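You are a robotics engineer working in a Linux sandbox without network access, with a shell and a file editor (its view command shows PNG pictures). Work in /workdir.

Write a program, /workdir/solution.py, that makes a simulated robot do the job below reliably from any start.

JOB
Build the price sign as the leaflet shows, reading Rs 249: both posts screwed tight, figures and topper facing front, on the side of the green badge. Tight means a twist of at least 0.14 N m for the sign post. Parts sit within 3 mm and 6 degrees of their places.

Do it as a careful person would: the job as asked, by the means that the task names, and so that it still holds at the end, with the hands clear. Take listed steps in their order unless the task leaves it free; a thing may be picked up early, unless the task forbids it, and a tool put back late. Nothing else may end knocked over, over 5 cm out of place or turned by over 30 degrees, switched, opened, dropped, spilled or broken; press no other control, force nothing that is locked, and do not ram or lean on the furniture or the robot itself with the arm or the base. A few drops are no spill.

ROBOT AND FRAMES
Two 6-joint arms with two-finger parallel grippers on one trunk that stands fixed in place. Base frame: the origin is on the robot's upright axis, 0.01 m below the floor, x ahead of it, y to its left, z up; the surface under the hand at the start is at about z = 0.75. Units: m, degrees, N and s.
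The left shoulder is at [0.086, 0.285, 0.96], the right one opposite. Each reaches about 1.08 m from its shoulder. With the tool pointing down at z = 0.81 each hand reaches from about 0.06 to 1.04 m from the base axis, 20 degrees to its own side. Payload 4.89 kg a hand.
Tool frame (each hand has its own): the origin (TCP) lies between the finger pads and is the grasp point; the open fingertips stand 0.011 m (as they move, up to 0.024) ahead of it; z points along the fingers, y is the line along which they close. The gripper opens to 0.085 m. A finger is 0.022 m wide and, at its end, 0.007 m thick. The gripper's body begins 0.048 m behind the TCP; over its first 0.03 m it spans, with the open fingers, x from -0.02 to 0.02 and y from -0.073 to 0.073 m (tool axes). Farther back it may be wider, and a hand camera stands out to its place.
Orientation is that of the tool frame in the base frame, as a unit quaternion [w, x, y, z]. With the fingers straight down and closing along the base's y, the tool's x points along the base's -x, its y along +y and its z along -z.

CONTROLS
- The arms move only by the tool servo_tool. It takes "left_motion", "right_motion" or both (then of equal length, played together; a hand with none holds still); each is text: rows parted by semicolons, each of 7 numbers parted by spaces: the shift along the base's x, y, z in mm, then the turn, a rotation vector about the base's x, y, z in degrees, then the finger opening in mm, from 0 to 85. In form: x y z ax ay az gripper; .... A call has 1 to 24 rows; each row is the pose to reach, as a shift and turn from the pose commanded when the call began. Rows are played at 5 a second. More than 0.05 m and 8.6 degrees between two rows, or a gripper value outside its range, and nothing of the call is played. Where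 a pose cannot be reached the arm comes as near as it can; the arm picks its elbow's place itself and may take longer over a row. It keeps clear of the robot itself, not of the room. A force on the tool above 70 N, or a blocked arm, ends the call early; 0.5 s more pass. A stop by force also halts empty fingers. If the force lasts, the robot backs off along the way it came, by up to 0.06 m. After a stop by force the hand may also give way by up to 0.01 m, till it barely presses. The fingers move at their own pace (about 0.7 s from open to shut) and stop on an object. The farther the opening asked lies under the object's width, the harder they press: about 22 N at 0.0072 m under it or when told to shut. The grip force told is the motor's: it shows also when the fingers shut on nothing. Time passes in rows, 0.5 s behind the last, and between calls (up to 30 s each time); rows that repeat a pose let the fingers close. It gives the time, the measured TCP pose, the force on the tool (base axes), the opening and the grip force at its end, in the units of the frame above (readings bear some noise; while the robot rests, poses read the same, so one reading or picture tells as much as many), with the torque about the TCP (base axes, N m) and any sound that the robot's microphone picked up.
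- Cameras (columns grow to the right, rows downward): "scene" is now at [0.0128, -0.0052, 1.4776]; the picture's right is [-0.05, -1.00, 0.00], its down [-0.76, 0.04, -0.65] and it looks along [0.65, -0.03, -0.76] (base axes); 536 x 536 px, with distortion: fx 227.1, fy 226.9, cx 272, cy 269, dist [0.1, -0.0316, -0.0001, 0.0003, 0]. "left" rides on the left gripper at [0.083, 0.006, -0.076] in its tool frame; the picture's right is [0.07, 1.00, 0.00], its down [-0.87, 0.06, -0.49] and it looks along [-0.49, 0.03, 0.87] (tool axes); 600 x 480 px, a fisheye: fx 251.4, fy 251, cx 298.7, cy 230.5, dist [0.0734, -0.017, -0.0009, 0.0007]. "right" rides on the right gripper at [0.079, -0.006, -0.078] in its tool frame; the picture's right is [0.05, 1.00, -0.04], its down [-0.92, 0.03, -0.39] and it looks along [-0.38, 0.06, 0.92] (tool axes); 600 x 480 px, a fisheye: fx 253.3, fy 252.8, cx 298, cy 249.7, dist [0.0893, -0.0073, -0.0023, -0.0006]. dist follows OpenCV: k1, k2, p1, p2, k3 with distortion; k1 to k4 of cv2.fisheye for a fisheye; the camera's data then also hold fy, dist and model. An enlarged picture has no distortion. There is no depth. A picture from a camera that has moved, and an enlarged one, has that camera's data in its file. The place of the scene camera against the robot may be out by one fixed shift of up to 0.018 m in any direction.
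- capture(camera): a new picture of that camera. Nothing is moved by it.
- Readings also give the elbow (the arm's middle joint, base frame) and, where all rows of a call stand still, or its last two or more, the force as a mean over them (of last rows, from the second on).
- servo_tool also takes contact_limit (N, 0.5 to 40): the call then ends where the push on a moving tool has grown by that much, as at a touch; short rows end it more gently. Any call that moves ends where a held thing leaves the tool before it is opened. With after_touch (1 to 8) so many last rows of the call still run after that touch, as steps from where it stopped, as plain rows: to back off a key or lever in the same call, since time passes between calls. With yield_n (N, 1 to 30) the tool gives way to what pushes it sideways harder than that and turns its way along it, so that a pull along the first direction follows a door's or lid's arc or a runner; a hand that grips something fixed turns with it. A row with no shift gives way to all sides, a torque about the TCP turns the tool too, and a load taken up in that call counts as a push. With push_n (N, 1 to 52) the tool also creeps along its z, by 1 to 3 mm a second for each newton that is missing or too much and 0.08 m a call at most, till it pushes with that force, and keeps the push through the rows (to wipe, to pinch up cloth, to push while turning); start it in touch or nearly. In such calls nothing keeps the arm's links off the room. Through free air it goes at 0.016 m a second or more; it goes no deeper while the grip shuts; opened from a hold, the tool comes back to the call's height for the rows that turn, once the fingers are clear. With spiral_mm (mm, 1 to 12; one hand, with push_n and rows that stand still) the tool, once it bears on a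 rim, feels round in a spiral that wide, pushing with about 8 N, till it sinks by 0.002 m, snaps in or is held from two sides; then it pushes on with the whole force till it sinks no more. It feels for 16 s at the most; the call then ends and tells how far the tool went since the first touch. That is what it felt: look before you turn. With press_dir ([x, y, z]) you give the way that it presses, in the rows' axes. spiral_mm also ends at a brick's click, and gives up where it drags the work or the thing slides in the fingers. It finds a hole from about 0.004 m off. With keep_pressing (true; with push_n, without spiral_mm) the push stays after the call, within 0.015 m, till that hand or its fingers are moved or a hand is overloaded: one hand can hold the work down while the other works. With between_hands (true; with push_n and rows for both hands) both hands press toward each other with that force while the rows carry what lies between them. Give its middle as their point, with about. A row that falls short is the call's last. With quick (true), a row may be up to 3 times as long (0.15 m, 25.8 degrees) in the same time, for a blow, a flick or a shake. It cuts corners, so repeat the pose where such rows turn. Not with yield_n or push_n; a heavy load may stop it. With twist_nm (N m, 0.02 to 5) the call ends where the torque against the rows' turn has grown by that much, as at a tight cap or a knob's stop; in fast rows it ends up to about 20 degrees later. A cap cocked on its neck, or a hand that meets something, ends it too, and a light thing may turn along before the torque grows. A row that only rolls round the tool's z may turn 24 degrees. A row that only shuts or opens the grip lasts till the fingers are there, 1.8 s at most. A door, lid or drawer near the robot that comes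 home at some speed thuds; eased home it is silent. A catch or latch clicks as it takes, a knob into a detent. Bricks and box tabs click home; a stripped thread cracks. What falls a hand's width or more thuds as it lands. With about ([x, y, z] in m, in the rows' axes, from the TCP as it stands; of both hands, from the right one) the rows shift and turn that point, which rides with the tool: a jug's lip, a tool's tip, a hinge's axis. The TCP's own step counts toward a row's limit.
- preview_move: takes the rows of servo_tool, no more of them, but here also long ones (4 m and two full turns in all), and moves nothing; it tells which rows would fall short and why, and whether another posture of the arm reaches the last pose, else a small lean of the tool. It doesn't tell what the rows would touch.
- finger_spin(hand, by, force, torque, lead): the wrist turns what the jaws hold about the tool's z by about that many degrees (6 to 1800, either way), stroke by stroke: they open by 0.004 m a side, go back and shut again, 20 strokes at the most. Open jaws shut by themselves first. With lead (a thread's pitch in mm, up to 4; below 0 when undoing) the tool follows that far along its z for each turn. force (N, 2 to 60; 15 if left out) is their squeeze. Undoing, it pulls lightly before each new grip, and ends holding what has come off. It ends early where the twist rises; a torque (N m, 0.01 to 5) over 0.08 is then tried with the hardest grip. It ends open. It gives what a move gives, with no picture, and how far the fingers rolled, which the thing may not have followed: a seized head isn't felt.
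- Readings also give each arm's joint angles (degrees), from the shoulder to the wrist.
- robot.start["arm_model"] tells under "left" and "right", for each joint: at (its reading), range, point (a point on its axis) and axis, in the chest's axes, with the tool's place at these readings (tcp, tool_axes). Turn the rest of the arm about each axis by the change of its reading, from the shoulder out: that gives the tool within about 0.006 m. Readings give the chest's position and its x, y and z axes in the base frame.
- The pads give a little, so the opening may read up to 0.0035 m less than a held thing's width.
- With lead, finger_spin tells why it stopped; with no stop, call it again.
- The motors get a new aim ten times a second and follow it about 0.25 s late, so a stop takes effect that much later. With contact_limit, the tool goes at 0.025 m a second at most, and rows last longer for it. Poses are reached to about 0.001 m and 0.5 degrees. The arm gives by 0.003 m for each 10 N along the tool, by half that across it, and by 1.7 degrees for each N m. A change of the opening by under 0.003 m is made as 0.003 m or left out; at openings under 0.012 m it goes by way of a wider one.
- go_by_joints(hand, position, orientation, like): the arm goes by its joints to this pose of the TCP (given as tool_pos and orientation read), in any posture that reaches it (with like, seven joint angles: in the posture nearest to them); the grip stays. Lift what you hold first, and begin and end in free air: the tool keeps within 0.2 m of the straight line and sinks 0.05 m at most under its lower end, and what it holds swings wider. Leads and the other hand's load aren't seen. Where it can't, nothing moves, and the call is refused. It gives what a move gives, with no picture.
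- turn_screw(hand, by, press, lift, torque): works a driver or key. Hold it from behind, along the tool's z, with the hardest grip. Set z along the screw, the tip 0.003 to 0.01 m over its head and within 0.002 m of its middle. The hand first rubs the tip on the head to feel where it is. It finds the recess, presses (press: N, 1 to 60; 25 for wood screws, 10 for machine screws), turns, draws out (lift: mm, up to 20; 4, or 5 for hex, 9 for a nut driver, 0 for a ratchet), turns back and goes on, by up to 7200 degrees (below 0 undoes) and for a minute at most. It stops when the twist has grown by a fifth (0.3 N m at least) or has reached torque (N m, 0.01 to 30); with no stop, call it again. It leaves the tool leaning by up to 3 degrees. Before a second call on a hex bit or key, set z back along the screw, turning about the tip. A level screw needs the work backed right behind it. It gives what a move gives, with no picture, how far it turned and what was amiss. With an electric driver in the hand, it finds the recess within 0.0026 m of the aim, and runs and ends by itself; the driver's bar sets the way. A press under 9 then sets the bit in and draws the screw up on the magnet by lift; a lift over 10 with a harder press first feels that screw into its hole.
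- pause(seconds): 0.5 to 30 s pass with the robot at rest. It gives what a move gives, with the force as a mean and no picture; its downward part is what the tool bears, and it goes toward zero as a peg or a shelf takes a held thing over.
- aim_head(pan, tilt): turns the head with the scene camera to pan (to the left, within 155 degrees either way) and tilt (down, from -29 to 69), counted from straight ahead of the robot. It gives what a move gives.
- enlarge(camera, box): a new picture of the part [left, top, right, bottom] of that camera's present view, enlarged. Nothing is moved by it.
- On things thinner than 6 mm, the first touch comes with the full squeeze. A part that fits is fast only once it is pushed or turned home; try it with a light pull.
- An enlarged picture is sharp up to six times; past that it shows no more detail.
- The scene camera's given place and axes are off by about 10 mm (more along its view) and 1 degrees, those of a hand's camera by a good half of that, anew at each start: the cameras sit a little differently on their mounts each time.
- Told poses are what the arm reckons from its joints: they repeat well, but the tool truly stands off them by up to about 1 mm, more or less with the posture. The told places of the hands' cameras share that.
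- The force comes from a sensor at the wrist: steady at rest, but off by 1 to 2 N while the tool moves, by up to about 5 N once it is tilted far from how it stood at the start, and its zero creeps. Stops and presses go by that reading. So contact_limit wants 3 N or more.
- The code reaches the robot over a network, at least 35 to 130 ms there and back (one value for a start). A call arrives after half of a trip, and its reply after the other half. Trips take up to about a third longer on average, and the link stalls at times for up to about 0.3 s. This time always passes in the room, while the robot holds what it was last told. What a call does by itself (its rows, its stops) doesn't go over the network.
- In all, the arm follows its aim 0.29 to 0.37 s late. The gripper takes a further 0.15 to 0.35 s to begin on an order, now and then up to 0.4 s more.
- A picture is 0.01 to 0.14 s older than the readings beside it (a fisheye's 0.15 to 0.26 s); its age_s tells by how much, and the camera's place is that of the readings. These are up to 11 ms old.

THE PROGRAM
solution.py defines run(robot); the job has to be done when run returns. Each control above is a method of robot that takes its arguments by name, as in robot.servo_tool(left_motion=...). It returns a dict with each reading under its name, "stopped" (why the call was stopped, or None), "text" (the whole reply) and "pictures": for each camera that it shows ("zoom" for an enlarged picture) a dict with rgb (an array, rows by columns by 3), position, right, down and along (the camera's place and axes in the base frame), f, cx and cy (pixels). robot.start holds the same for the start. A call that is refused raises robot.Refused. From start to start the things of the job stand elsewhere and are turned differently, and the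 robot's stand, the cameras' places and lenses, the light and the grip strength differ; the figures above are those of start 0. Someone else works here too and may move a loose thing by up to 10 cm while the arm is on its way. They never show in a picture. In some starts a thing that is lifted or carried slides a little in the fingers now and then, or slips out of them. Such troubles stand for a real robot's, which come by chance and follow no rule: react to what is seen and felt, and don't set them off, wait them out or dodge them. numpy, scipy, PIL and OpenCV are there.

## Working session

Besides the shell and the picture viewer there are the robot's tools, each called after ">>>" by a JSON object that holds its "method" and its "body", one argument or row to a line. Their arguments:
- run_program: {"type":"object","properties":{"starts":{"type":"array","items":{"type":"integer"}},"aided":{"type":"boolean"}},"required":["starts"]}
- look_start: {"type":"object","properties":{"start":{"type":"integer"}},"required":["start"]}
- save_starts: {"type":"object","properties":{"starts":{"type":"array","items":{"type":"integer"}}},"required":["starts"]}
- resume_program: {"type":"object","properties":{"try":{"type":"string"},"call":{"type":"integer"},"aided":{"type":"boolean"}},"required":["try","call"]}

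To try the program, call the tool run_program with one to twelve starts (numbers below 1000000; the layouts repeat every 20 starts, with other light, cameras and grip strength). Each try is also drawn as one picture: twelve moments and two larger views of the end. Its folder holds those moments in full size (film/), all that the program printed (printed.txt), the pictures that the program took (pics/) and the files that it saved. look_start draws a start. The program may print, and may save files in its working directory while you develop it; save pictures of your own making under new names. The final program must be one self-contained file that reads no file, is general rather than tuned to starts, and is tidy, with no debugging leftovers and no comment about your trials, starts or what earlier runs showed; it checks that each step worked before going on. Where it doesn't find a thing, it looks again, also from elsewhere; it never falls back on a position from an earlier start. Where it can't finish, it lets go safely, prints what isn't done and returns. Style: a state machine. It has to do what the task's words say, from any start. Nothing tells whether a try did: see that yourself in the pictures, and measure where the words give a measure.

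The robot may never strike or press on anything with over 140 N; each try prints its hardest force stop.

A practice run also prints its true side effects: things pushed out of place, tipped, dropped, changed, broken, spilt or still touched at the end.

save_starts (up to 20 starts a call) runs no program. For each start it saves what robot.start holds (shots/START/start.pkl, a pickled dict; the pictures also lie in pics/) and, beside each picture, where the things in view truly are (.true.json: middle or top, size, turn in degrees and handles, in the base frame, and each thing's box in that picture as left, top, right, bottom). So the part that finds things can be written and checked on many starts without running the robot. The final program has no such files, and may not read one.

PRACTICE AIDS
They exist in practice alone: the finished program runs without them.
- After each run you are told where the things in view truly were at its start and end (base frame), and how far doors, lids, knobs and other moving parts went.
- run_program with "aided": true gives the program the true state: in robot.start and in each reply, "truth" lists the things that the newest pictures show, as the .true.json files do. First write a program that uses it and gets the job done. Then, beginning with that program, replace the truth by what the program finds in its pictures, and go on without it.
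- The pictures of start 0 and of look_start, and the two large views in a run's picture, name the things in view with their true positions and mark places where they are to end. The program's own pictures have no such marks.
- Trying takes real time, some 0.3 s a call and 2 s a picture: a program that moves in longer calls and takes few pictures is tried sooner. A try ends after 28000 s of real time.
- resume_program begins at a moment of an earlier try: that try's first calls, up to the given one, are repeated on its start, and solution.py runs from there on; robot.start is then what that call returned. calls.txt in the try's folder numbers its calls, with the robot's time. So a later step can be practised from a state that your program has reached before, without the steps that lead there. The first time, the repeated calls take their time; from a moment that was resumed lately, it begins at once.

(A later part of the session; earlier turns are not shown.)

```bash
cd /workdir && wc -l src/*.py dev/*.py && cat src/10_geometry.py src/20_shapes.py
```

```text
    81 src/10_geometry.py
   216 src/20_shapes.py
   249 src/30_vision.py
   123 src/35_search.py
    96 src/37_scene.py
   216 src/40_arm.py
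    70 src/45_plan.py
    99 src/47_hands.py
   315 src/50_job.py
    45 dev/base0.py
   119 dev/base1.py
    28 dev/collect.py
    34 dev/geo1.py
    24 dev/geo2.py
    32 dev/geo3.py
    47 dev/geo4.py
    12 dev/geo5.py
    14 dev/log.py
    15 dev/mont.py
    28 dev/off.py
    11 dev/t1.py
    10 dev/t2.py
    20 dev/t3.py
    22 dev/t4.py
    28 dev/tab.py
    70 dev/trace.py
    76 dev/v0.py
  2100 total
import enum
import itertools
from collections import namedtuple

import cv2
import numpy as np
from scipy import ndimage
from scipy.optimize import least_squares
from scipy.spatial.transform import Rotation

# ----------------------------------------------------------------------------
# Poses. Lengths are in mm, angles in degrees, poses are 4 x 4 matrices.
# ----------------------------------------------------------------------------

X, Y, Z = np.eye(3)


def shift(*xyz):
    pose = np.eye(4)
    pose[:3, 3] = np.ravel(xyz)
    return pose


def turn(rotation_vector):
    pose = np.eye(4)
    pose[:3, :3] = cv2.Rodrigues(np.radians(np.array(rotation_vector, float)))[0]
    return pose


def inverse(pose):
    return np.linalg.inv(pose)


def apply(pose, points):
    return np.asarray(points, float) @ pose[:3, :3].T + pose[:3, 3]


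def place(pose):
    return pose[:3, 3].copy()


def unit(vectors):
    return vectors / (np.linalg.norm(vectors, axis=-1, keepdims=True) + 1e-12)


def wrap(angle, period=360.0):
    return (angle + period / 2) % period - period / 2


def bearing(vector):
    return float(np.degrees(np.arctan2(vector[1], vector[0])))


def heading(pose):
    return bearing(pose[:3, 0])


def lean(pose):
    """Angle between the pose's z axis and the upright."""
    return float(np.degrees(np.arccos(np.clip(pose[2, 2], -1, 1))))


def rotation_between(start, end):
    return Rotation.from_matrix(end[:3, :3] @ start[:3, :3].T).as_rotvec(degrees=True)


def distance(a, b):
    return float(np.linalg.norm(np.asarray(a) - np.asarray(b)))


def nudged(pose, offsets):
    """The pose shifted by offsets[:3] and turned in place by offsets[3:6]."""
    at = place(pose)
    return shift(at + offsets[:3]) @ turn(offsets[3:6]) @ shift(-at) @ pose


def block(centre, half):
    """The corners of a box."""
    return np.add(centre, list(itertools.product(*[(-size, size) for size in half])))


# ----------------------------------------------------------------------------
# Shapes of the kit's parts and of the gripper.
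# ----------------------------------------------------------------------------

def spaced(start, end, step):
    count = max(2, int(distance(start, end) / step))
    return start + np.outer((np.arange(count) + 0.5) / count, np.subtract(end, start))


def stacked(groups, columns):
    return [np.vstack([np.zeros((0, 3))] + [np.broadcast_to(g[i], g[0].shape) for g in groups])
            for i in range(columns)]


class Shape:
    """A solid made of boxes and upright rods, with rings and lines that show on it.

    boxes: (x0, x1, y0, y1, z0, z1); rods: (x, y, z0, z1, radius); rings: (x, y, z, radius);
    lines: (x0, y0, z0, x1, y1, z1). colour names the channel in which the solid stands out:
    "yellow" and "red" all over, "light" with its upper faces, None in none.
    """

    def __init__(self, boxes=(), rods=(), rings=(), lines=(), bevel=0.0, colour=None, scale=1.0):
        self.boxes = scale * np.reshape(boxes, (-1, 3, 2))
        self.rods = scale * np.reshape(rods, (-1, 5))
        self.bevel, self.colour = scale * bevel, colour
        self.hulls = np.vstack([self.boxes] + [[[(x - r, x + r), (y - r, y + r), (z0, z1)]]
                                               for x, y, z0, z1, r in self.rods])
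        self.low, self.high = self.hulls[:, :, 0].min(0), self.hulls[:, :, 1].max(0)
        self.middle = (self.low + self.high) / 2
        self.corners = np.array(list(itertools.product(*zip(self.low, self.high))))
        self.edges = None
        marks = [(spaced(a, b, 2.0), unit(b - a)) for a, b in scale * np.reshape(lines, (-1, 2, 3))]
        for x, y, z, radius in scale * np.reshape(rings, (-1, 4)):
            angles = np.linspace(0, 2 * np.pi, 24, endpoint=False)
            spokes = np.outer(np.cos(angles), X) + np.outer(np.sin(angles), Y)
            marks.append(((x, y, z) + radius * spokes, np.cross(Z, spokes)))
        self.marks = stacked(marks, 2)

    def box_edges(self):
        """Points on the boxes' free edges, with the edge's direction and its two faces' normals."""
        if self.edges is None:
            axes, groups = np.eye(3), []
            for box, k, a, b in itertools.product(self.boxes, range(3), (0, 1), (0, 1)):
                i, j = (k + 1) % 3, (k + 2) % 3
                base = box[i, a] * axes[i] + box[j, b] * axes[j]
                step = np.clip(np.ptp(box[k]) / 8, 1.0, 4.0)
                points = spaced(base + (box[k, 0] + self.bevel) * axes[k],
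                                base + (box[k, 1] - self.bevel) * axes[k], step)
                groups.append((points, axes[k], (2 * a - 1) * axes[i], (2 * b - 1) * axes[j]))
            points, along, first, second = stacked(groups, 4)
            free = np.minimum(self.clearance(points + 0.3 * first - 0.1 * second),
                              self.clearance(points + 0.3 * second - 0.1 * first)) > 0
            self.edges = points[free], along[free], first[free], second[free]
        return self.edges

    def outline(self, eye, up):
        """Visible edge points, their directions, and the way in which the colour falls (or zero)."""
        points, along, first, second = self.box_edges()
        sees_first = np.sum(first * (eye - points), 1, keepdims=True) > 0
        sees_second = np.sum(second * (eye - points), 1, keepdims=True) > 0
        first_up = sees_first & (first @ up > 0.8)[:, None]
        second_up = sees_second & (second @ up > 0.8)[:, None]
        rim = sees_first != sees_second
        outward = unit(np.cross(along, points - eye))
        outward *= np.sign(np.sum(outward * (first + second), 1, keepdims=True))
        points = points + self.bevel * (np.where(rim, outward, unit(first + second)) - first - second)
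        if self.colour == "light":
            shown, falls = rim | first_up | second_up, first_up * second + second_up * first
        elif self.colour:
            shown, falls = rim, outward
        else:
            shown, falls = rim & (first_up | second_up), 0 * outward
        shown = shown[:, 0]
        groups = [(points[shown], along[shown], falls[shown]), (*self.marks, 0 * Z)]
        over_its_shadow = abs(up[2]) < 0.3
        for x, y, z0, z1, radius in self.rods[self.rods[:, 3] - self.rods[:, 2] > 5]:
            towards = (eye - (x, y, 0)) * (1, 1, 0)
            cosine = min(1.0, radius / (np.linalg.norm(towards) + 1e-9))
            for sine in np.sqrt(1 - cosine ** 2) * np.array([-1, 1]):
                side = cosine * unit(towards) + sine * np.cross(Z, unit(towards))
                line = spaced((x, y, z0 + 1) + radius * side, (x, y, z1 - 1) + radius * side, 2.0)
                groups.append((line, Z, side * bool(self.colour or over_its_shadow)))
        points, along, falls = stacked(groups, 3)
        end_on = np.abs(np.sum(along * unit(points - eye), 1)) > 0.98
        shown = ~self.hides(eye, points) & ~end_on
        return points[shown], along[shown], falls[shown]

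    def hides(self, eye, points, margin=0.0):
        """Which of the points lie behind the solid, seen from the eye."""
        rays = points - eye + 1e-9
        margin -= 0.3 * self.bevel + 0.2
        reach = (self.boxes + (-margin, margin) - eye[:, None]) / rays[:, None, :, None]
        enter, leave = reach.min(3).max(2), reach.max(3).min(2)
        hidden = ((enter < leave) & (enter < 1) & (enter > 0)).any(1)
        for x, y, z0, z1, radius in self.rods:
            start, flat = eye[:2] - (x, y), rays[:, :2]
            square = np.sum(flat ** 2, 1)
            nearest = -(flat @ start) / square
            half = np.sqrt(np.maximum(nearest ** 2 - (start @ start - (radius + margin) ** 2) / square, 0))
            ends = (np.array([z0 - margin, z1 + margin]) - eye[2]) / rays[:, 2:]
            enter, leave = np.maximum(nearest - half, ends.min(1)), np.minimum(nearest + half, ends.max(1))
            hidden |= (enter < leave) & (enter < 1) & (enter > 0)
        return hidden

    def clearance(self, points):
        """Distance of each point from the solid; below zero inside it."""
        gaps = [np.abs(points - box.mean(1)) - np.ptp(box, axis=1) / 2 for box in self.boxes]
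        gaps += [np.c_[np.linalg.norm(points[:, :2] - (x, y), axis=1) - radius,
                       np.abs(points[:, 2] - (z0 + z1) / 2) - (z1 - z0) / 2]
                 for x, y, z0, z1, radius in self.rods]
        return np.min([np.linalg.norm(np.maximum(gap, 0), axis=1) + np.minimum(gap.max(1), 0)
                       for gap in gaps], axis=0)

    def skin(self, step):
        """Points all through the boxes that hold the solid."""
        return np.vstack([np.stack(np.meshgrid(*[np.linspace(a, b, int(np.ceil((b - a) / step)) + 1)
                                                 for a, b in box]), -1).reshape(-1, 3)
                          for box in self.hulls])


class Thing:
    """A shape at a pose. support is the share of its outline that the last pictures confirmed."""

    def __init__(self, kind, shape, pose):
        self.kind, self.shape, self.pose = kind, shape, pose
        self.support = 0.0
        self.label = None

    @property
    def middle(self):
        return apply(self.pose, self.shape.middle)

    @property
    def corners(self):
        return apply(self.pose, self.shape.corners)

    @property
    def stands(self):
        return lean(self.pose) < 20

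    def turned_over(self, axis):
        """A twin in the same place, half a turn round one of its own axes."""
        middle = self.shape.middle
        return Thing(self.kind, self.shape, self.pose @ shift(middle) @ turn(180 * axis) @ shift(-middle))

    def clearance(self, points):
        return self.shape.clearance(apply(inverse(self.pose), points))

    def hides(self, eye, points, margin):
        back = inverse(self.pose)
        return self.shape.hides(apply(back, eye), apply(back, points), margin)


# The kit's proportions; its true size is measured on the foot.
FOOT_TOP, BADGE_TOP, STUD_TOP, STUD_X = 14.0, 14.3, 26.0, 55.0
BADGE = np.array([(-39.9, -41.2, BADGE_TOP), (39.9, -41.2, BADGE_TOP),
                  (39.9, -23.2, BADGE_TOP), (-39.9, -23.2, BADGE_TOP)])
POST_SHOULDER, POST_TOP, THREAD_LENGTH, THREAD_PITCH = 70.0, 82.0, 3.75, 1.25
FRAME_TOP, SLOT_FLOOR, SLOT_PITCH, HOLE_X, HOLE_DEPTH = 58.0, 16.0, 45.5, 102.0, 14.0
TILE_TOP, TOPPER_TOP = 66.0, 84.0
BOARD_THICKNESS, FIXTURE_TOP = 12.0, 11.0


def kit_shapes(scale):
    dividers = SLOT_PITCH * np.arange(-2, 3)
    frame = [(-111, 111, -9, 9, 0, SLOT_FLOOR), (-111, -93.2, -9, 9, SLOT_FLOOR, FRAME_TOP),
             (93.2, 111, -9, 9, SLOT_FLOOR, FRAME_TOP), (-93.2, 93.2, 3, 6.4, SLOT_FLOOR, FRAME_TOP),
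             (-93.2, 93.2, -5.8, -3.1, SLOT_FLOOR, 22.5)]
    frame += [(x - 1.5, x + 1.5, -3.1, 3, SLOT_FLOOR, 57.5) for x in dividers]
    frame += [(max(x - 4.3, -92.5), min(x + 4.3, 92.5), -5.8, -3.1, 22.5, 56) for x in dividers]
    return {
        "foot": Shape([(-100, 100, -42.5, 42.5, 0, FOOT_TOP)],
                      [(x, 0, FOOT_TOP, STUD_TOP - 1, 3.8) for x in (-STUD_X, STUD_X)],
                      [(x, 0, STUD_TOP, 3) for x in (-STUD_X, STUD_X)],
                      np.hstack([BADGE, np.roll(BADGE, 1, 0)]), bevel=2.5, scale=scale),
        "post": Shape(rods=[(0, 0, 0, 21.3, 12.9), (0, 0, 21.3, 23.5, 10.5), (0, 0, 25.6, POST_SHOULDER, 8),
                            (0, 0, 21.3, 26, 8), (0, 0, POST_SHOULDER, 80, 4.5), (0, 0, 79, POST_TOP, 3.3)],
                      rings=[(0, 0, 0.3, 12.9), (0, 0, 14, 12.9), (0, 0, 21.3, 12.9), (0, 0, 25.6, 8),
                             (0, 0, POST_SHOULDER, 8), (0, 0, POST_TOP, 3.3)], scale=scale),
        "frame": Shape(frame, rings=[(x, 0, FRAME_TOP, 4.6) for x in (-HOLE_X, HOLE_X)],
                       bevel=0.4, colour="light", scale=scale),
        "tile": Shape([(-21, 21, -2.5, 2.5, 0, TILE_TOP)], bevel=0.7, colour="yellow", scale=scale),
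        "topper": Shape([(-111, 111, -4, 4, 42.5, TOPPER_TOP)],
                        [(x, 0, 0, 42.5, 4) for x in (-HOLE_X, HOLE_X)], bevel=1.3, colour="red", scale=scale),
    }


def resting_poses(kind, shape):
    """The ways in which a part rests on a level surface: standing first, then lying."""
    if kind == "post":
        return [np.eye(4), shift(1.165 * shape.high[0] * Z) @ turn(95.8 * X)]
    sides = (90, -90) if kind == "frame" else (90,)
    return [np.eye(4)] + [shift(shape.high[1] * Z) @ turn(angle * X) for angle in sides]


def fingertip(opening):
    """How far the fingertips stand ahead of the TCP."""
    return float(np.interp(opening, (0, 25, 40, 55, 70, 85), (24.2, 24.0, 22.8, 20.3, 16.5, 11.0)))


def gripper_shape(opening, camera_place):
    half, tip = opening / 2, fingertip(opening)
    knuckle, elbow = half + 31, 62 + opening / 8
    side = [(11, half, half + 7, tip - 7, tip), (11, half, half + 13.5, tip - 34, tip - 7),
            (14, half, half + 14, tip - 44, tip - 34), (19, half, half + 15, -50, tip - 44),
            (8, half, knuckle, tip - 53, tip - 44), (8, half, (knuckle + elbow) / 2, -48, tip - 53),
            (8, 30, elbow, -95, -48)]
    boxes = [(-x, x, *sorted((sign * y0, sign * y1)), z0, z1)
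             for x, y0, y1, z0, z1 in side for sign in (-1, 1)]
    x, y, z = camera_place
    boxes += [(-20, 20, -40, 40, -98, -48), (-40, 40, -40, 40, -200, -98),
              (x - 22, x + 22, y - 20, y + 20, z - 42, z - 3)]
    return Shape(boxes)
```

```bash
cd /workdir && cat src/30_vision.py
```

```text
# ----------------------------------------------------------------------------
# Seeing: pictures, edge fits and searches.
# ----------------------------------------------------------------------------

def camera_pose(picture):
    pose = shift(1000 * np.asarray(picture["position"]))
    axes = np.array([picture["right"], picture["down"], picture["along"]]).T
    pose[:3, :3] = Rotation.from_matrix(axes).as_matrix()
    return pose


def zoom_box(lens, pose, points):
    """The square of a camera's plain picture that holds the points."""
    rays = apply(inverse(pose), points)
    angle = np.minimum(np.arctan2(np.linalg.norm(rays[:, :2], axis=1), rays[:, 2]), 1.0)
    radius = angle if lens.get("model") == "fisheye" else np.tan(angle)
    k1, k2 = lens.get("dist", (0, 0))[:2]
    radius = radius * (1 + k1 * radius ** 2 + k2 * radius ** 4)
    pixels = (lens["cx"], lens["cy"]) + lens["f"] * radius[:, None] * unit(rays[:, :2])
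    size = np.array(lens["rgb"].shape[1::-1])
    half = np.clip(np.ptp(pixels, axis=0).max() / 2 + 5, size.max() / 12, size.min() / 2)
    middle = np.clip((pixels.min(0) + pixels.max(0)) / 2, half, size - half)
    return [int(v) for v in (*(middle - half), *(middle + half))]


def channel(rgb, name):
    red, green, blue = np.moveaxis(rgb, -1, 0)
    if name == "yellow":
        return (np.minimum(red, green) - blue) / (np.maximum(red, green) + 10)
    if name == "red":
        return (red - np.maximum(green, blue)) / (red + 10)
    if name == "green":
        return (green - np.maximum(red, blue)) / (green + 10)
    if name == "brown":
        return (red - blue) / (red + blue + 10)
    return np.log((red + green + blue) / 3 + 10)


class View:
    """An enlarged picture with its camera's pose, and the grippers that stood in its way."""

    def __init__(self, picture, pose, blockers=()):
        self.rgb = cv2.GaussianBlur(picture["rgb"].astype(np.float32), (0, 0), 0.8)
        self.f = picture["f"]
        self.centre = np.array([picture["cx"], picture["cy"]]) - 0.5
        self.told, self.pose, self.blockers = camera_pose(picture), pose, list(blockers)
        self.grain = float(np.median(np.linalg.norm(np.diff(self.rgb[::4], axis=1), axis=2)))

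    @property
    def eye(self):
        return place(self.pose)

    def project(self, points, pose=None):
        rays = apply(inverse(self.pose if pose is None else pose), points)
        return self.f * rays[..., :2] / np.maximum(rays[..., 2:], 1.0) + self.centre

    def on_level(self, pixels, height):
        rays = np.c_[(pixels - self.centre) / self.f, np.ones(len(pixels))] @ self.pose[:3, :3].T
        return self.eye + rays * ((height - self.eye[2]) / np.minimum(rays[:, 2:], -1e-3))

    def sample(self, pixels):
        pixels = pixels.astype(np.float32)
        return cv2.remap(self.rgb, pixels[..., 0], pixels[..., 1], cv2.INTER_LINEAR,
                         borderMode=cv2.BORDER_REPLICATE)

    def shows(self, points, others=()):
        """Which points lie in the picture, with no gripper or other thing before them."""
        pixels = self.project(points)
        shown = np.all((pixels > 4) & (pixels < np.array(self.rgb.shape[1::-1]) - 5), axis=1)
        for things, margin in ((self.blockers, 1.0), (others, 0.5)):
            for thing in things:
                shown[shown] = ~thing.hides(self.eye, points[shown], margin)
        return shown


class Edges:
    """The picture's edges that lie nearest to a shape's outline, within a reach in mm."""

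    def __init__(self, view, camera, shape, pose, reach, others=()):
        back = inverse(pose)
        points, along, falls = shape.outline(apply(back, place(camera)), unit(back[:3, 2]))
        shown = view.shows(apply(pose, points), others)
        self.points, along, falls = points[shown], along[shown], falls[shown]
        self.pixels = self.normals = np.zeros((0, 2))
        self.found = self.close = np.zeros(0, bool)
        self.per_mm = view.f / apply(inverse(camera) @ pose, shape.middle)[2].clip(50)
        self.reach = float(np.clip(reach * self.per_mm, 2.5, 40))
        if not shown.any():
            return
        pixels = view.project(apply(pose, self.points), camera)
        tangents = unit(view.project(apply(pose, self.points + 0.2 * along), camera) - pixels)
        self.normals = tangents[:, ::-1] * (-1, 1)
        falls = view.project(apply(pose, self.points + 0.2 * falls), camera) - pixels
        sign = np.sign(np.sum(falls * self.normals, 1, keepdims=True))
        steps = np.arange(-int(2 * self.reach) - 3, int(2 * self.reach) + 4) / 2
        across = pixels[:, None] + steps[:, None] * self.normals[:, None]
        profile = np.mean([view.sample(across + k * tangents[:, None]) for k in range(-2, 3)], axis=0)
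        slope = np.linalg.norm(profile[:, 2:] - profile[:, :-2], axis=2)
        before, here, after = slope[:, 1:-3], slope[:, 2:-2], slope[:, 3:-1]
        tone = channel(profile, shape.colour)
        fall = sign * (tone[:, :-6] - tone[:, 6:])
        least = 0.6 + 1.5 * view.grain
        peaks = (here >= before) & (here > after) & (here > least) & ((sign == 0) | (fall > 0.04))
        steps = steps[3:-3]
        merit = peaks * np.sqrt(here) * np.exp(-(steps / self.reach) ** 2)
        best = np.arange(len(merit)), merit.argmax(1)
        curve = np.minimum(before[best] - 2 * here[best] + after[best], -1e-6)
        offsets = steps[best[1]] + np.clip(0.25 * (before[best] - after[best]) / curve, -0.5, 0.5)
        self.pixels = pixels + offsets[:, None] * self.normals
        self.found = peaks.any(1)
        self.close = self.found & (np.abs(offsets) < max(1.0, 0.35 * self.per_mm))

    def misfit(self, view, camera, pose):
        gaps = view.project(apply(pose, self.points), camera) - self.pixels
        return np.sum(gaps * self.normals, 1)[self.found]


def fit_edges(views, shapes, layout, spread, reaches, others=()):
    """Finds the offsets at which the shapes' outlines lie on the pictures' edges.

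    layout(offsets) gives the shapes' poses and the cameras' poses; spread is how far each offset
    is expected to go. Returns the offsets and, for each shape, the share of its outline confirmed.
    """
    spread = np.array(spread, float)
    free = np.flatnonzero(spread)
    offsets = np.zeros(len(spread))

    def match(reach):
        poses, cameras = layout(offsets)
        things = [Thing("", shape, pose) for shape, pose in zip(shapes, poses)]
        return {(i, j): Edges(view, cameras[j], shape, poses[i], reach,
                              [*others, *things[:i], *things[i + 1:]])
                for i, shape in enumerate(shapes) for j, view in enumerate(views)}

    def misfit(edges, at):
        poses, cameras = layout(at)
        return np.concatenate([e.misfit(views[j], cameras[j], poses[i]) / (0.25 * e.reach)
                               for (i, j), e in edges.items()])

    for reach in reaches:
        edges = match(reach)
        gaps = misfit(edges, offsets)
        slopes = np.array([(misfit(edges, offsets + 1e-3 * spread * (np.arange(len(spread)) == k)) - gaps) / 1e-3
                           for k in free]).T
        step = np.zeros(len(free))
        for softness in (16, 4, 1, 1, 1, 1):
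            weighted = slopes.T * (0.3 / (1 + (gaps + slopes @ step) ** 2 / softness))
            step = np.linalg.solve(weighted @ slopes + np.eye(len(free)),
                                   -weighted @ gaps - offsets[free] / spread[free])
        offsets[free] += step * spread[free]
    edges = match(reaches[-1])
    close = [np.concatenate([edges[i, j].close for j in range(len(views))]) for i in range(len(shapes))]
    return offsets, [hits.sum() / max(len(hits), 20) for hits in close]


def settle(thing, views, spread, others=(), axes=None, restarts=0):
    """Moves the thing to where the pictures show it.

    spread is how far it may be off, along and about the given axes (else upright ones at its middle).
    A poor fit is tried anew from poses round about.
    """
    axes = shift(thing.middle) if axes is None else axes
    held = inverse(axes) @ thing.pose
    best, thing.support = np.zeros(6), -1.0
    for jolt in [np.zeros(6), *np.random.default_rng(0).uniform(-1, 1, (restarts, 6))]:
        def layout(offsets, start=best + jolt * spread):
            return [axes @ nudged(np.eye(4), start + offsets) @ held], [view.pose for view in views]

        offsets, (support,) = fit_edges(views, [thing.shape], layout, spread, (3, 2, 1, 0.7), others)
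        if support > thing.support + 0.01:
            best = best + jolt * spread + offsets
            thing.pose, thing.support = layout(offsets)[0][0], support
        if thing.support > 0.75:
            break
    return thing


def settle_together(part, axes, spread, carriers, views, others):
    """Fits a part and what it goes on, as one body, to two hands' views; the second may be a little off.

    Returns the share of the carriers' outline that is confirmed.
    """
    middle = shift(part.middle)

    def layout(offsets):
        slide = axes @ nudged(np.eye(4), offsets[:6]) @ inverse(axes)
        move = middle @ nudged(np.eye(4), offsets[6:12]) @ inverse(middle)
        return ([slide @ part.pose] + [move @ carrier.pose for carrier in carriers],
                [views[0].pose, shift(offsets[12:]) @ views[1].pose])

    things = [part, *carriers]
    offsets, supports = fit_edges(views, [thing.shape for thing in things], layout,
                                  (*spread, 1.5, 1.5, 0.5, 0.2, 0.1, 0.7, 0.7, 0.7, 0.7),
                                  (2.5, 2, 1.5, 1, 0.7, 0.5), others)
    for thing, pose, support in zip(things, layout(offsets)[0], supports):
        thing.pose, thing.support = pose, support
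    views[1].pose = shift(offsets[12:]) @ views[1].pose
    return np.mean(supports[1:] or [1.0])


def find_badge(view, height):
    """The foot's rough pose with the badge's corners in the picture, for both ways round.

    The likelier way, with the dark foot behind the badge, comes first. Empty if no badge shows.
    """
    green = channel(view.rgb, "green")
    behind = np.array([[(x, y, 0) for x in range(-35, 36, 10)] for y in (30, 40, 50)])
    for level in (0.08, 0.14, 0.2, 0.03):
        patches = cv2.morphologyEx((green > level).astype(np.uint8), cv2.MORPH_OPEN, np.ones((3, 3)))
        outlines = cv2.findContours(patches, cv2.RETR_EXTERNAL, cv2.CHAIN_APPROX_NONE)[0]
        for outline in sorted(outlines, key=cv2.contourArea, reverse=True)[:8]:
            flat = view.on_level(outline[:, 0], height)[:, :2].astype(np.float32)
            middle, (length, width), angle = cv2.minAreaRect(flat)
            if length < width:
                length, width, angle = width, length, angle + 90
            if 64 < length < 95 and 10 < width < 26 and cv2.contourArea(flat) > 0.75 * length * width:
                corners = np.sign(BADGE - BADGE.mean(0)) * (length / 2, width / 2, 0)
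                badges = sorted((shift(*middle, height) @ turn((angle + flip) * Z) for flip in (0, 180)),
                                key=lambda badge: np.median(view.sample(view.project(apply(badge, behind)))))
                return [(badge @ shift(-BADGE.mean(0)), view.project(apply(badge, corners))) for badge in badges]
    return []


def calibrate(views, corners, rough_foot):
    """From views of the foot: its pose as this arm reckons, the camera's mount error, the kit's scale."""
    spread = np.array([20, 20, 20, 0.15, 0.15, 5, 5, 5, 5, 0.6, 0.6, 0.6, 0.05])

    def unpack(values):
        return rough_foot @ nudged(np.eye(4), values[:6]), nudged(np.eye(4), values[6:12]), 1 + values[12]

    def layout(values):
        foot, mount_error, scale = unpack(values)
        return [np.diag([scale, scale, scale, 1])], [inverse(foot) @ view.told @ mount_error for view in views]

    def corner_misfit(values):
        (pose,), cameras = layout(values)
        return np.concatenate([(view.project(apply(pose, BADGE), camera) - seen).ravel()
                               for view, camera, seen in zip(views, cameras, corners)] + [values / spread])

    start = least_squares(corner_misfit, np.zeros(13), x_scale=spread, loss="soft_l1", f_scale=2).x
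    for view, camera in zip(views, layout(start)[1]):
        for blocker in view.blockers:
            blocker.pose = camera @ inverse(view.pose) @ blocker.pose
        view.pose = camera
    rest, (support,) = fit_edges(views, [kit_shapes(1.0)["foot"]], lambda rest: layout(start + rest),
                                 spread, (3, 3, 2, 1.5, 1, 0.7, 0.7))
    return (*unpack(start + rest), support)
```

```bash
cd /workdir && cat src/35_search.py src/37_scene.py
```

```text
class Ground:
    """Views of a patch of the work surface, less the known things, laid flat with one pixel to the mm."""

    def __init__(self, views, centre, half, known):
        self.views, self.corner, self.size = views, np.array(centre[:2]) - half, 2 * half
        self.pictures = [view.rgb.copy() for view in views]
        self.fields = {}
        self.leave_out(known)

    def leave_out(self, things):
        for (view, picture), thing in itertools.product(zip(self.views, self.pictures), things):
            self.fields = {}
            for hull in thing.shape.hulls + (-1.5, 1.5):
                corners = view.project(apply(thing.pose, list(itertools.product(*hull))))
                cv2.fillConvexPoly(picture, cv2.convexHull(corners.clip(-9000, 9000).astype(np.int32)), (np.nan,) * 3)

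    def laid_flat(self, pictures, height):
        square = self.size * np.array([(0.4, 0.4), (0.6, 0.4), (0.6, 0.6), (0.4, 0.6)], np.float32)
        for view, picture in zip(self.views, pictures):
            pixels = view.project(np.c_[self.corner + square, np.full(4, height)]).astype(np.float32)
            yield cv2.warpPerspective(picture, cv2.getPerspectiveTransform(pixels, square),
                                      (self.size, self.size), borderValue=(np.nan,) * 3)

    def field(self, height):
        """The direction of the edges on which the views agree, as cosine and sine of twice its angle."""
        if height not in self.fields:
            each = []
            for view, flat in zip(self.views, self.laid_flat(self.pictures, height)):
                down, across = np.gradient(flat, axis=(0, 1))
                xx, yy, xy = (np.sum(a * b, 2) for a, b in ((across, across), (down, down), (across, down)))
                each.append(np.array([yy - xx, -2 * xy]) / (xx + yy + (2 + 3 * view.grain) ** 2))
            self.fields[height] = (np.nansum(each, 0) / np.isfinite(each).sum(0).clip(2)).astype(np.float32)
        return self.fields[height]

    def likely_poses(self, shape, resting, count):
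        """The poses at which the shape's outline from above best matches the edges, each after its score."""
        resting = shift(-apply(resting, shape.middle) * (1, 1, 0)) @ resting
        points, along, _ = shape.outline(apply(inverse(resting), 3000 * Z), resting[2, :3])
        some = slice(None, None, len(points) // 60 + 1)
        points, along = apply(resting, points[some]), along[some] @ resting[:3, :3].T
        radius = int(np.linalg.norm(points[:, :2], axis=1).max()) + 2
        heights = 4 * np.round(points[:, 2] / 4)
        fields = {height: np.pad(self.field(height), ((0,), (radius,), (radius,))) for height in set(heights)}
        period = 180 if len(shape.boxes) and lean(resting) < 1 else 360
        best = np.zeros((self.size // 2,) * 2, np.float32)
        headings = np.zeros_like(best)
        for angle in np.arange(0, period, np.degrees(2.5 / radius) if radius > 16 else period):
            spots = np.round(apply(turn(angle * Z), points)).astype(int) + radius
            twice = 2 * (np.arctan2(along[:, 1], along[:, 0]) + np.radians(angle)).astype(np.float32)
            score = np.zeros_like(best)
            for (x, y, _), height, cosine, sine in zip(spots, heights, np.cos(twice), np.sin(twice)):
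                part = fields[height][:, y:y + self.size:2, x:x + self.size:2]
                score += cosine * part[0] + sine * part[1]
            headings[score > best] = angle
            best = np.maximum(best, score)
        best /= len(points)
        peaks = np.argwhere((best == ndimage.maximum_filter(best, 7)) & (best > 0.22))
        return [(best[y, x], shift(*(self.corner + (2 * x, 2 * y)), 0) @ turn(headings[y, x] * Z) @ resting)
                for y, x in sorted(peaks, key=lambda peak: -best[tuple(peak)])[:count]]

    def fixtures(self):
        """Points on top of the board's wooden pegs, racks and sockets."""
        brown = [channel(flat, "brown") for flat in self.laid_flat([view.rgb for view in self.views], FIXTURE_TOP - 2)]
        votes = np.array([cv2.morphologyEx(np.nan_to_num(tone, nan=-1), cv2.MORPH_TOPHAT, np.ones((31, 31))) > 0.1
                          for tone in brown])
        hidden = np.isnan([flat[..., 0] for flat in self.laid_flat(self.pictures, FIXTURE_TOP - 2)])
        wooden = (votes | hidden).all(0) & (votes.sum(0) > 1)
        spots = 2 * np.argwhere(ndimage.binary_opening(wooden, np.ones((4, 4)))[::2, ::2])[:, ::-1]
        return np.c_[self.corner + spots, np.full(len(spots), FIXTURE_TOP)]


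# The strokes of the tiles' figures, as x and y from the tile's top left corner.
FIGURES = {
    "Rs": [(8, 43, 8, 23, 13, 23, 16, 27, 13, 32, 10, 32, 19, 43), (33, 30, 28, 29, 26, 32, 33, 39, 31, 43, 25, 42)],
    "2": [(12, 18, 16, 15, 21, 14, 27, 17, 29, 24, 26, 32, 13, 50, 31, 50)],
    "4": [(26, 52, 26, 14, 10, 39, 33, 39)],
    "5": [(29, 14, 17, 14, 17, 28, 22, 28, 28, 32, 30, 39, 27, 47, 20, 50, 12, 47)],
    "7": [(11, 14, 30, 14, 15, 51)],
    "9": [(16, 51, 28, 36, 31, 26, 28, 17, 21, 14, 14, 17, 11, 25, 14, 33, 21, 36, 27, 35)],
}


def front_face(thing, views, others, size):
    """A plate's front laid flat from the view that shows it best, and where it shows; None if none does."""
    (x0, x1), (front, _), (z0, z1) = thing.shape.boxes[0]
    across, down = np.meshgrid(np.linspace(x0, x1, size[0]), np.linspace(z1, z0, size[1]))
    points = apply(thing.pose, np.stack([across, np.full_like(across, front), down], -1))
    best, best_merit = None, 0.0
    for view in views:
        squareness = -thing.pose[:3, 1] @ unit(view.eye - points.mean((0, 1)))
        if squareness > 0.25:
            shown = view.shows(points.reshape(-1, 3), others).reshape(across.shape)
            if shown.mean() > 0.5 and squareness * shown.mean() ** 2 > best_merit:
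                best, best_merit = (view.sample(view.project(points)), shown), squareness * shown.mean() ** 2
    return best


def read_front(thing, views, others):
    """How sure it is what a tile's or the topper's front says, and what: "" if blank, None if unclear."""
    face = front_face(thing, views, others, (43, 67) if thing.kind == "tile" else (222, 42))
    if face is None:
        return 0.0, None
    rgb, shown = face
    if thing.kind == "topper":
        green = rgb[8:-8, 20:-20, 1][shown[8:-8, 20:-20]]
        letters = np.mean(green > 1.5 * np.percentile(green, 30) + 8)
        return (1.0, "offer") if letters > 0.15 else (0.5, "") if letters < 0.05 else (0.0, None)
    light = rgb[..., :2].sum(2)
    ink = 1 - light / cv2.morphologyEx(light, cv2.MORPH_CLOSE, np.ones((15, 15))).clip(1)
    ink, shown = ink[6:51, 4:-4], shown[6:51, 4:-4]
    if np.sum((ink > 0.2)[:32] & shown[:32]) < 0.02 * shown[:32].sum():
        return 0.5, ""
    likeness = {}
    for label, strokes in FIGURES.items():
        figure = cv2.polylines(np.zeros((67, 43), np.uint8), [np.reshape(stroke, (-1, 2)) for stroke in strokes],
                               False, 1, 4 // len(strokes))
        figure = cv2.GaussianBlur(figure.astype(np.float32), (0, 0), 1.2)
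        likeness[label] = max(np.corrcoef(ink[shown], figure[6 + y:51 + y, 4 + x:x - 4][shown])[0, 1]
                              for x, y in itertools.product(range(-2, 3), range(-3, 4)))
    second, first = sorted(likeness, key=likeness.get)[-2:]
    return (likeness[first], first) if likeness[first] > max(0.65, likeness[second] + 0.05) else (0.0, None)


class Scene:
    """What is known to be where."""

    PIECES = {"topper": 1, "tile": 8, "frame": 1, "post": 2}
    ON_THE_LEVEL = (2.5, 2.5, 0.5, 0.3, 0.3, 5.0)
    PROPPED_UP = (3.0, 3.0, 4.0, 8.0, 8.0, 5.0)
    CONFIRMED = 0.55

    def __init__(self, scale):
        self.scale = scale
        self.shapes = kit_shapes(scale)
        self.foot = Thing("foot", self.shapes["foot"], np.eye(4))
        self.sign = [self.foot]
        self.loose = []
        self.fixtures = np.zeros((0, 3))

    def but(self, *left_out):
        return [thing for thing in self.sign + self.loose if thing not in left_out]

    def room_for(self, body, *ignored):
        """How far a thing stays from all that is known."""
        points = apply(body.pose, body.shape.skin(4.0))
        gaps = [100.0, *body.clearance(self.fixtures)]
        for thing in self.but(body, *ignored):
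            corners = thing.corners
            near = np.all((points > corners.min(0) - 30) & (points < corners.max(0) + 30), axis=1)
            gaps.append(thing.clearance(points[near]).min(initial=100.0))
        return min(gaps)

    def update(self, views, centre, wanted=None):
        """Drops what has gone from the patch round the centre, and adds what is new there.

        The wanted kind is also looked for on the table, on the foot and fallen over.
        """
        for thing in list(self.loose):
            if sum(view.shows(thing.corners).mean() > 0.7 for view in views) > 1:
                if settle(thing, views, self.ON_THE_LEVEL, self.but(thing), restarts=4).support < self.CONFIRMED:
                    self.loose.remove(thing)
        ground = Ground(views, centre, 190, self.but())
        for kind, shape in ((kind, self.shapes[kind]) for kind in self.PIECES):
            if kind == "post":
                elsewhere = np.abs(self.fixtures - centre)[:, :2].max(1) > 130
                self.fixtures = np.vstack([self.fixtures[elsewhere], ground.fixtures()])
            levels = (0, -BOARD_THICKNESS, FOOT_TOP) if kind == wanted else (0,)
            poses = resting_poses(kind, shape)[:None if kind in (wanted, "post") else 1]
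            for level, resting in itertools.product(levels, poses):
                self.search(ground, kind, shift(self.scale * level * Z) @ resting)
        self.read(views)

    def search(self, ground, kind, resting):
        missing = self.PIECES[kind] - sum(thing.kind == kind for thing in self.but())
        if missing <= 0:
            return
        found = []
        for score, pose in ground.likely_poses(self.shapes[kind], resting, missing + 3):
            thing = Thing(kind, self.shapes[kind], pose)
            if len(found) == missing or score < (0.29 if kind == "post" else 0.38) or self.is_taken(thing):
                continue
            twins = [thing, thing.turned_over(Z)] if kind == "frame" else [thing]
            thing = max((settle(twin, ground.views, self.ON_THE_LEVEL, self.but()) for twin in twins),
                        key=lambda twin: twin.support)
            if 0.25 < thing.support < 0.7:
                propped = not thing.stands and kind != "post"
                settle(thing, ground.views, self.PROPPED_UP if propped else self.ON_THE_LEVEL, self.but(), restarts=12)
            if thing.support > self.CONFIRMED and not self.is_taken(thing):
                self.loose.append(thing)
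                found.append(thing)
        ground.leave_out(found)

    def is_taken(self, thing):
        """Whether something else is known to be in the thing's place."""
        points = apply(thing.pose, thing.shape.skin(3.0))
        points = points[thing.clearance(points) < 0.01]
        return (any(np.mean(other.clearance(points) < 0) > 0.05 for other in self.but(thing))
                or thing.kind == "post" and np.sum(thing.clearance(self.fixtures) < 0) > 25)

    def read(self, views, things=None):
        """Notes what tiles and topper say, and on which side."""
        for thing in things or self.loose:
            if thing.label or thing.kind not in ("tile", "topper"):
                continue
            axes = (0 * Z, Z) if thing.stands or thing.kind == "topper" else (0 * Z, Z, Y, X)
            twins = [thing.turned_over(axis) for axis in axes]
            readings = [read_front(twin, views, self.but(thing)) for twin in twins]
            (_, label), twin = max(zip(readings, twins), key=lambda reading: reading[0][0])
            if label:
                thing.pose, thing.label = twin.pose, label
            elif label == "":
                thing.pose, thing.label = twin.turned_over(Z).pose, "offer" if thing.kind == "topper" else ""

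    def move_sign(self, foot_pose):
        move = foot_pose @ inverse(self.foot.pose)
        for thing in self.sign:
            thing.pose = move @ thing.pose
```

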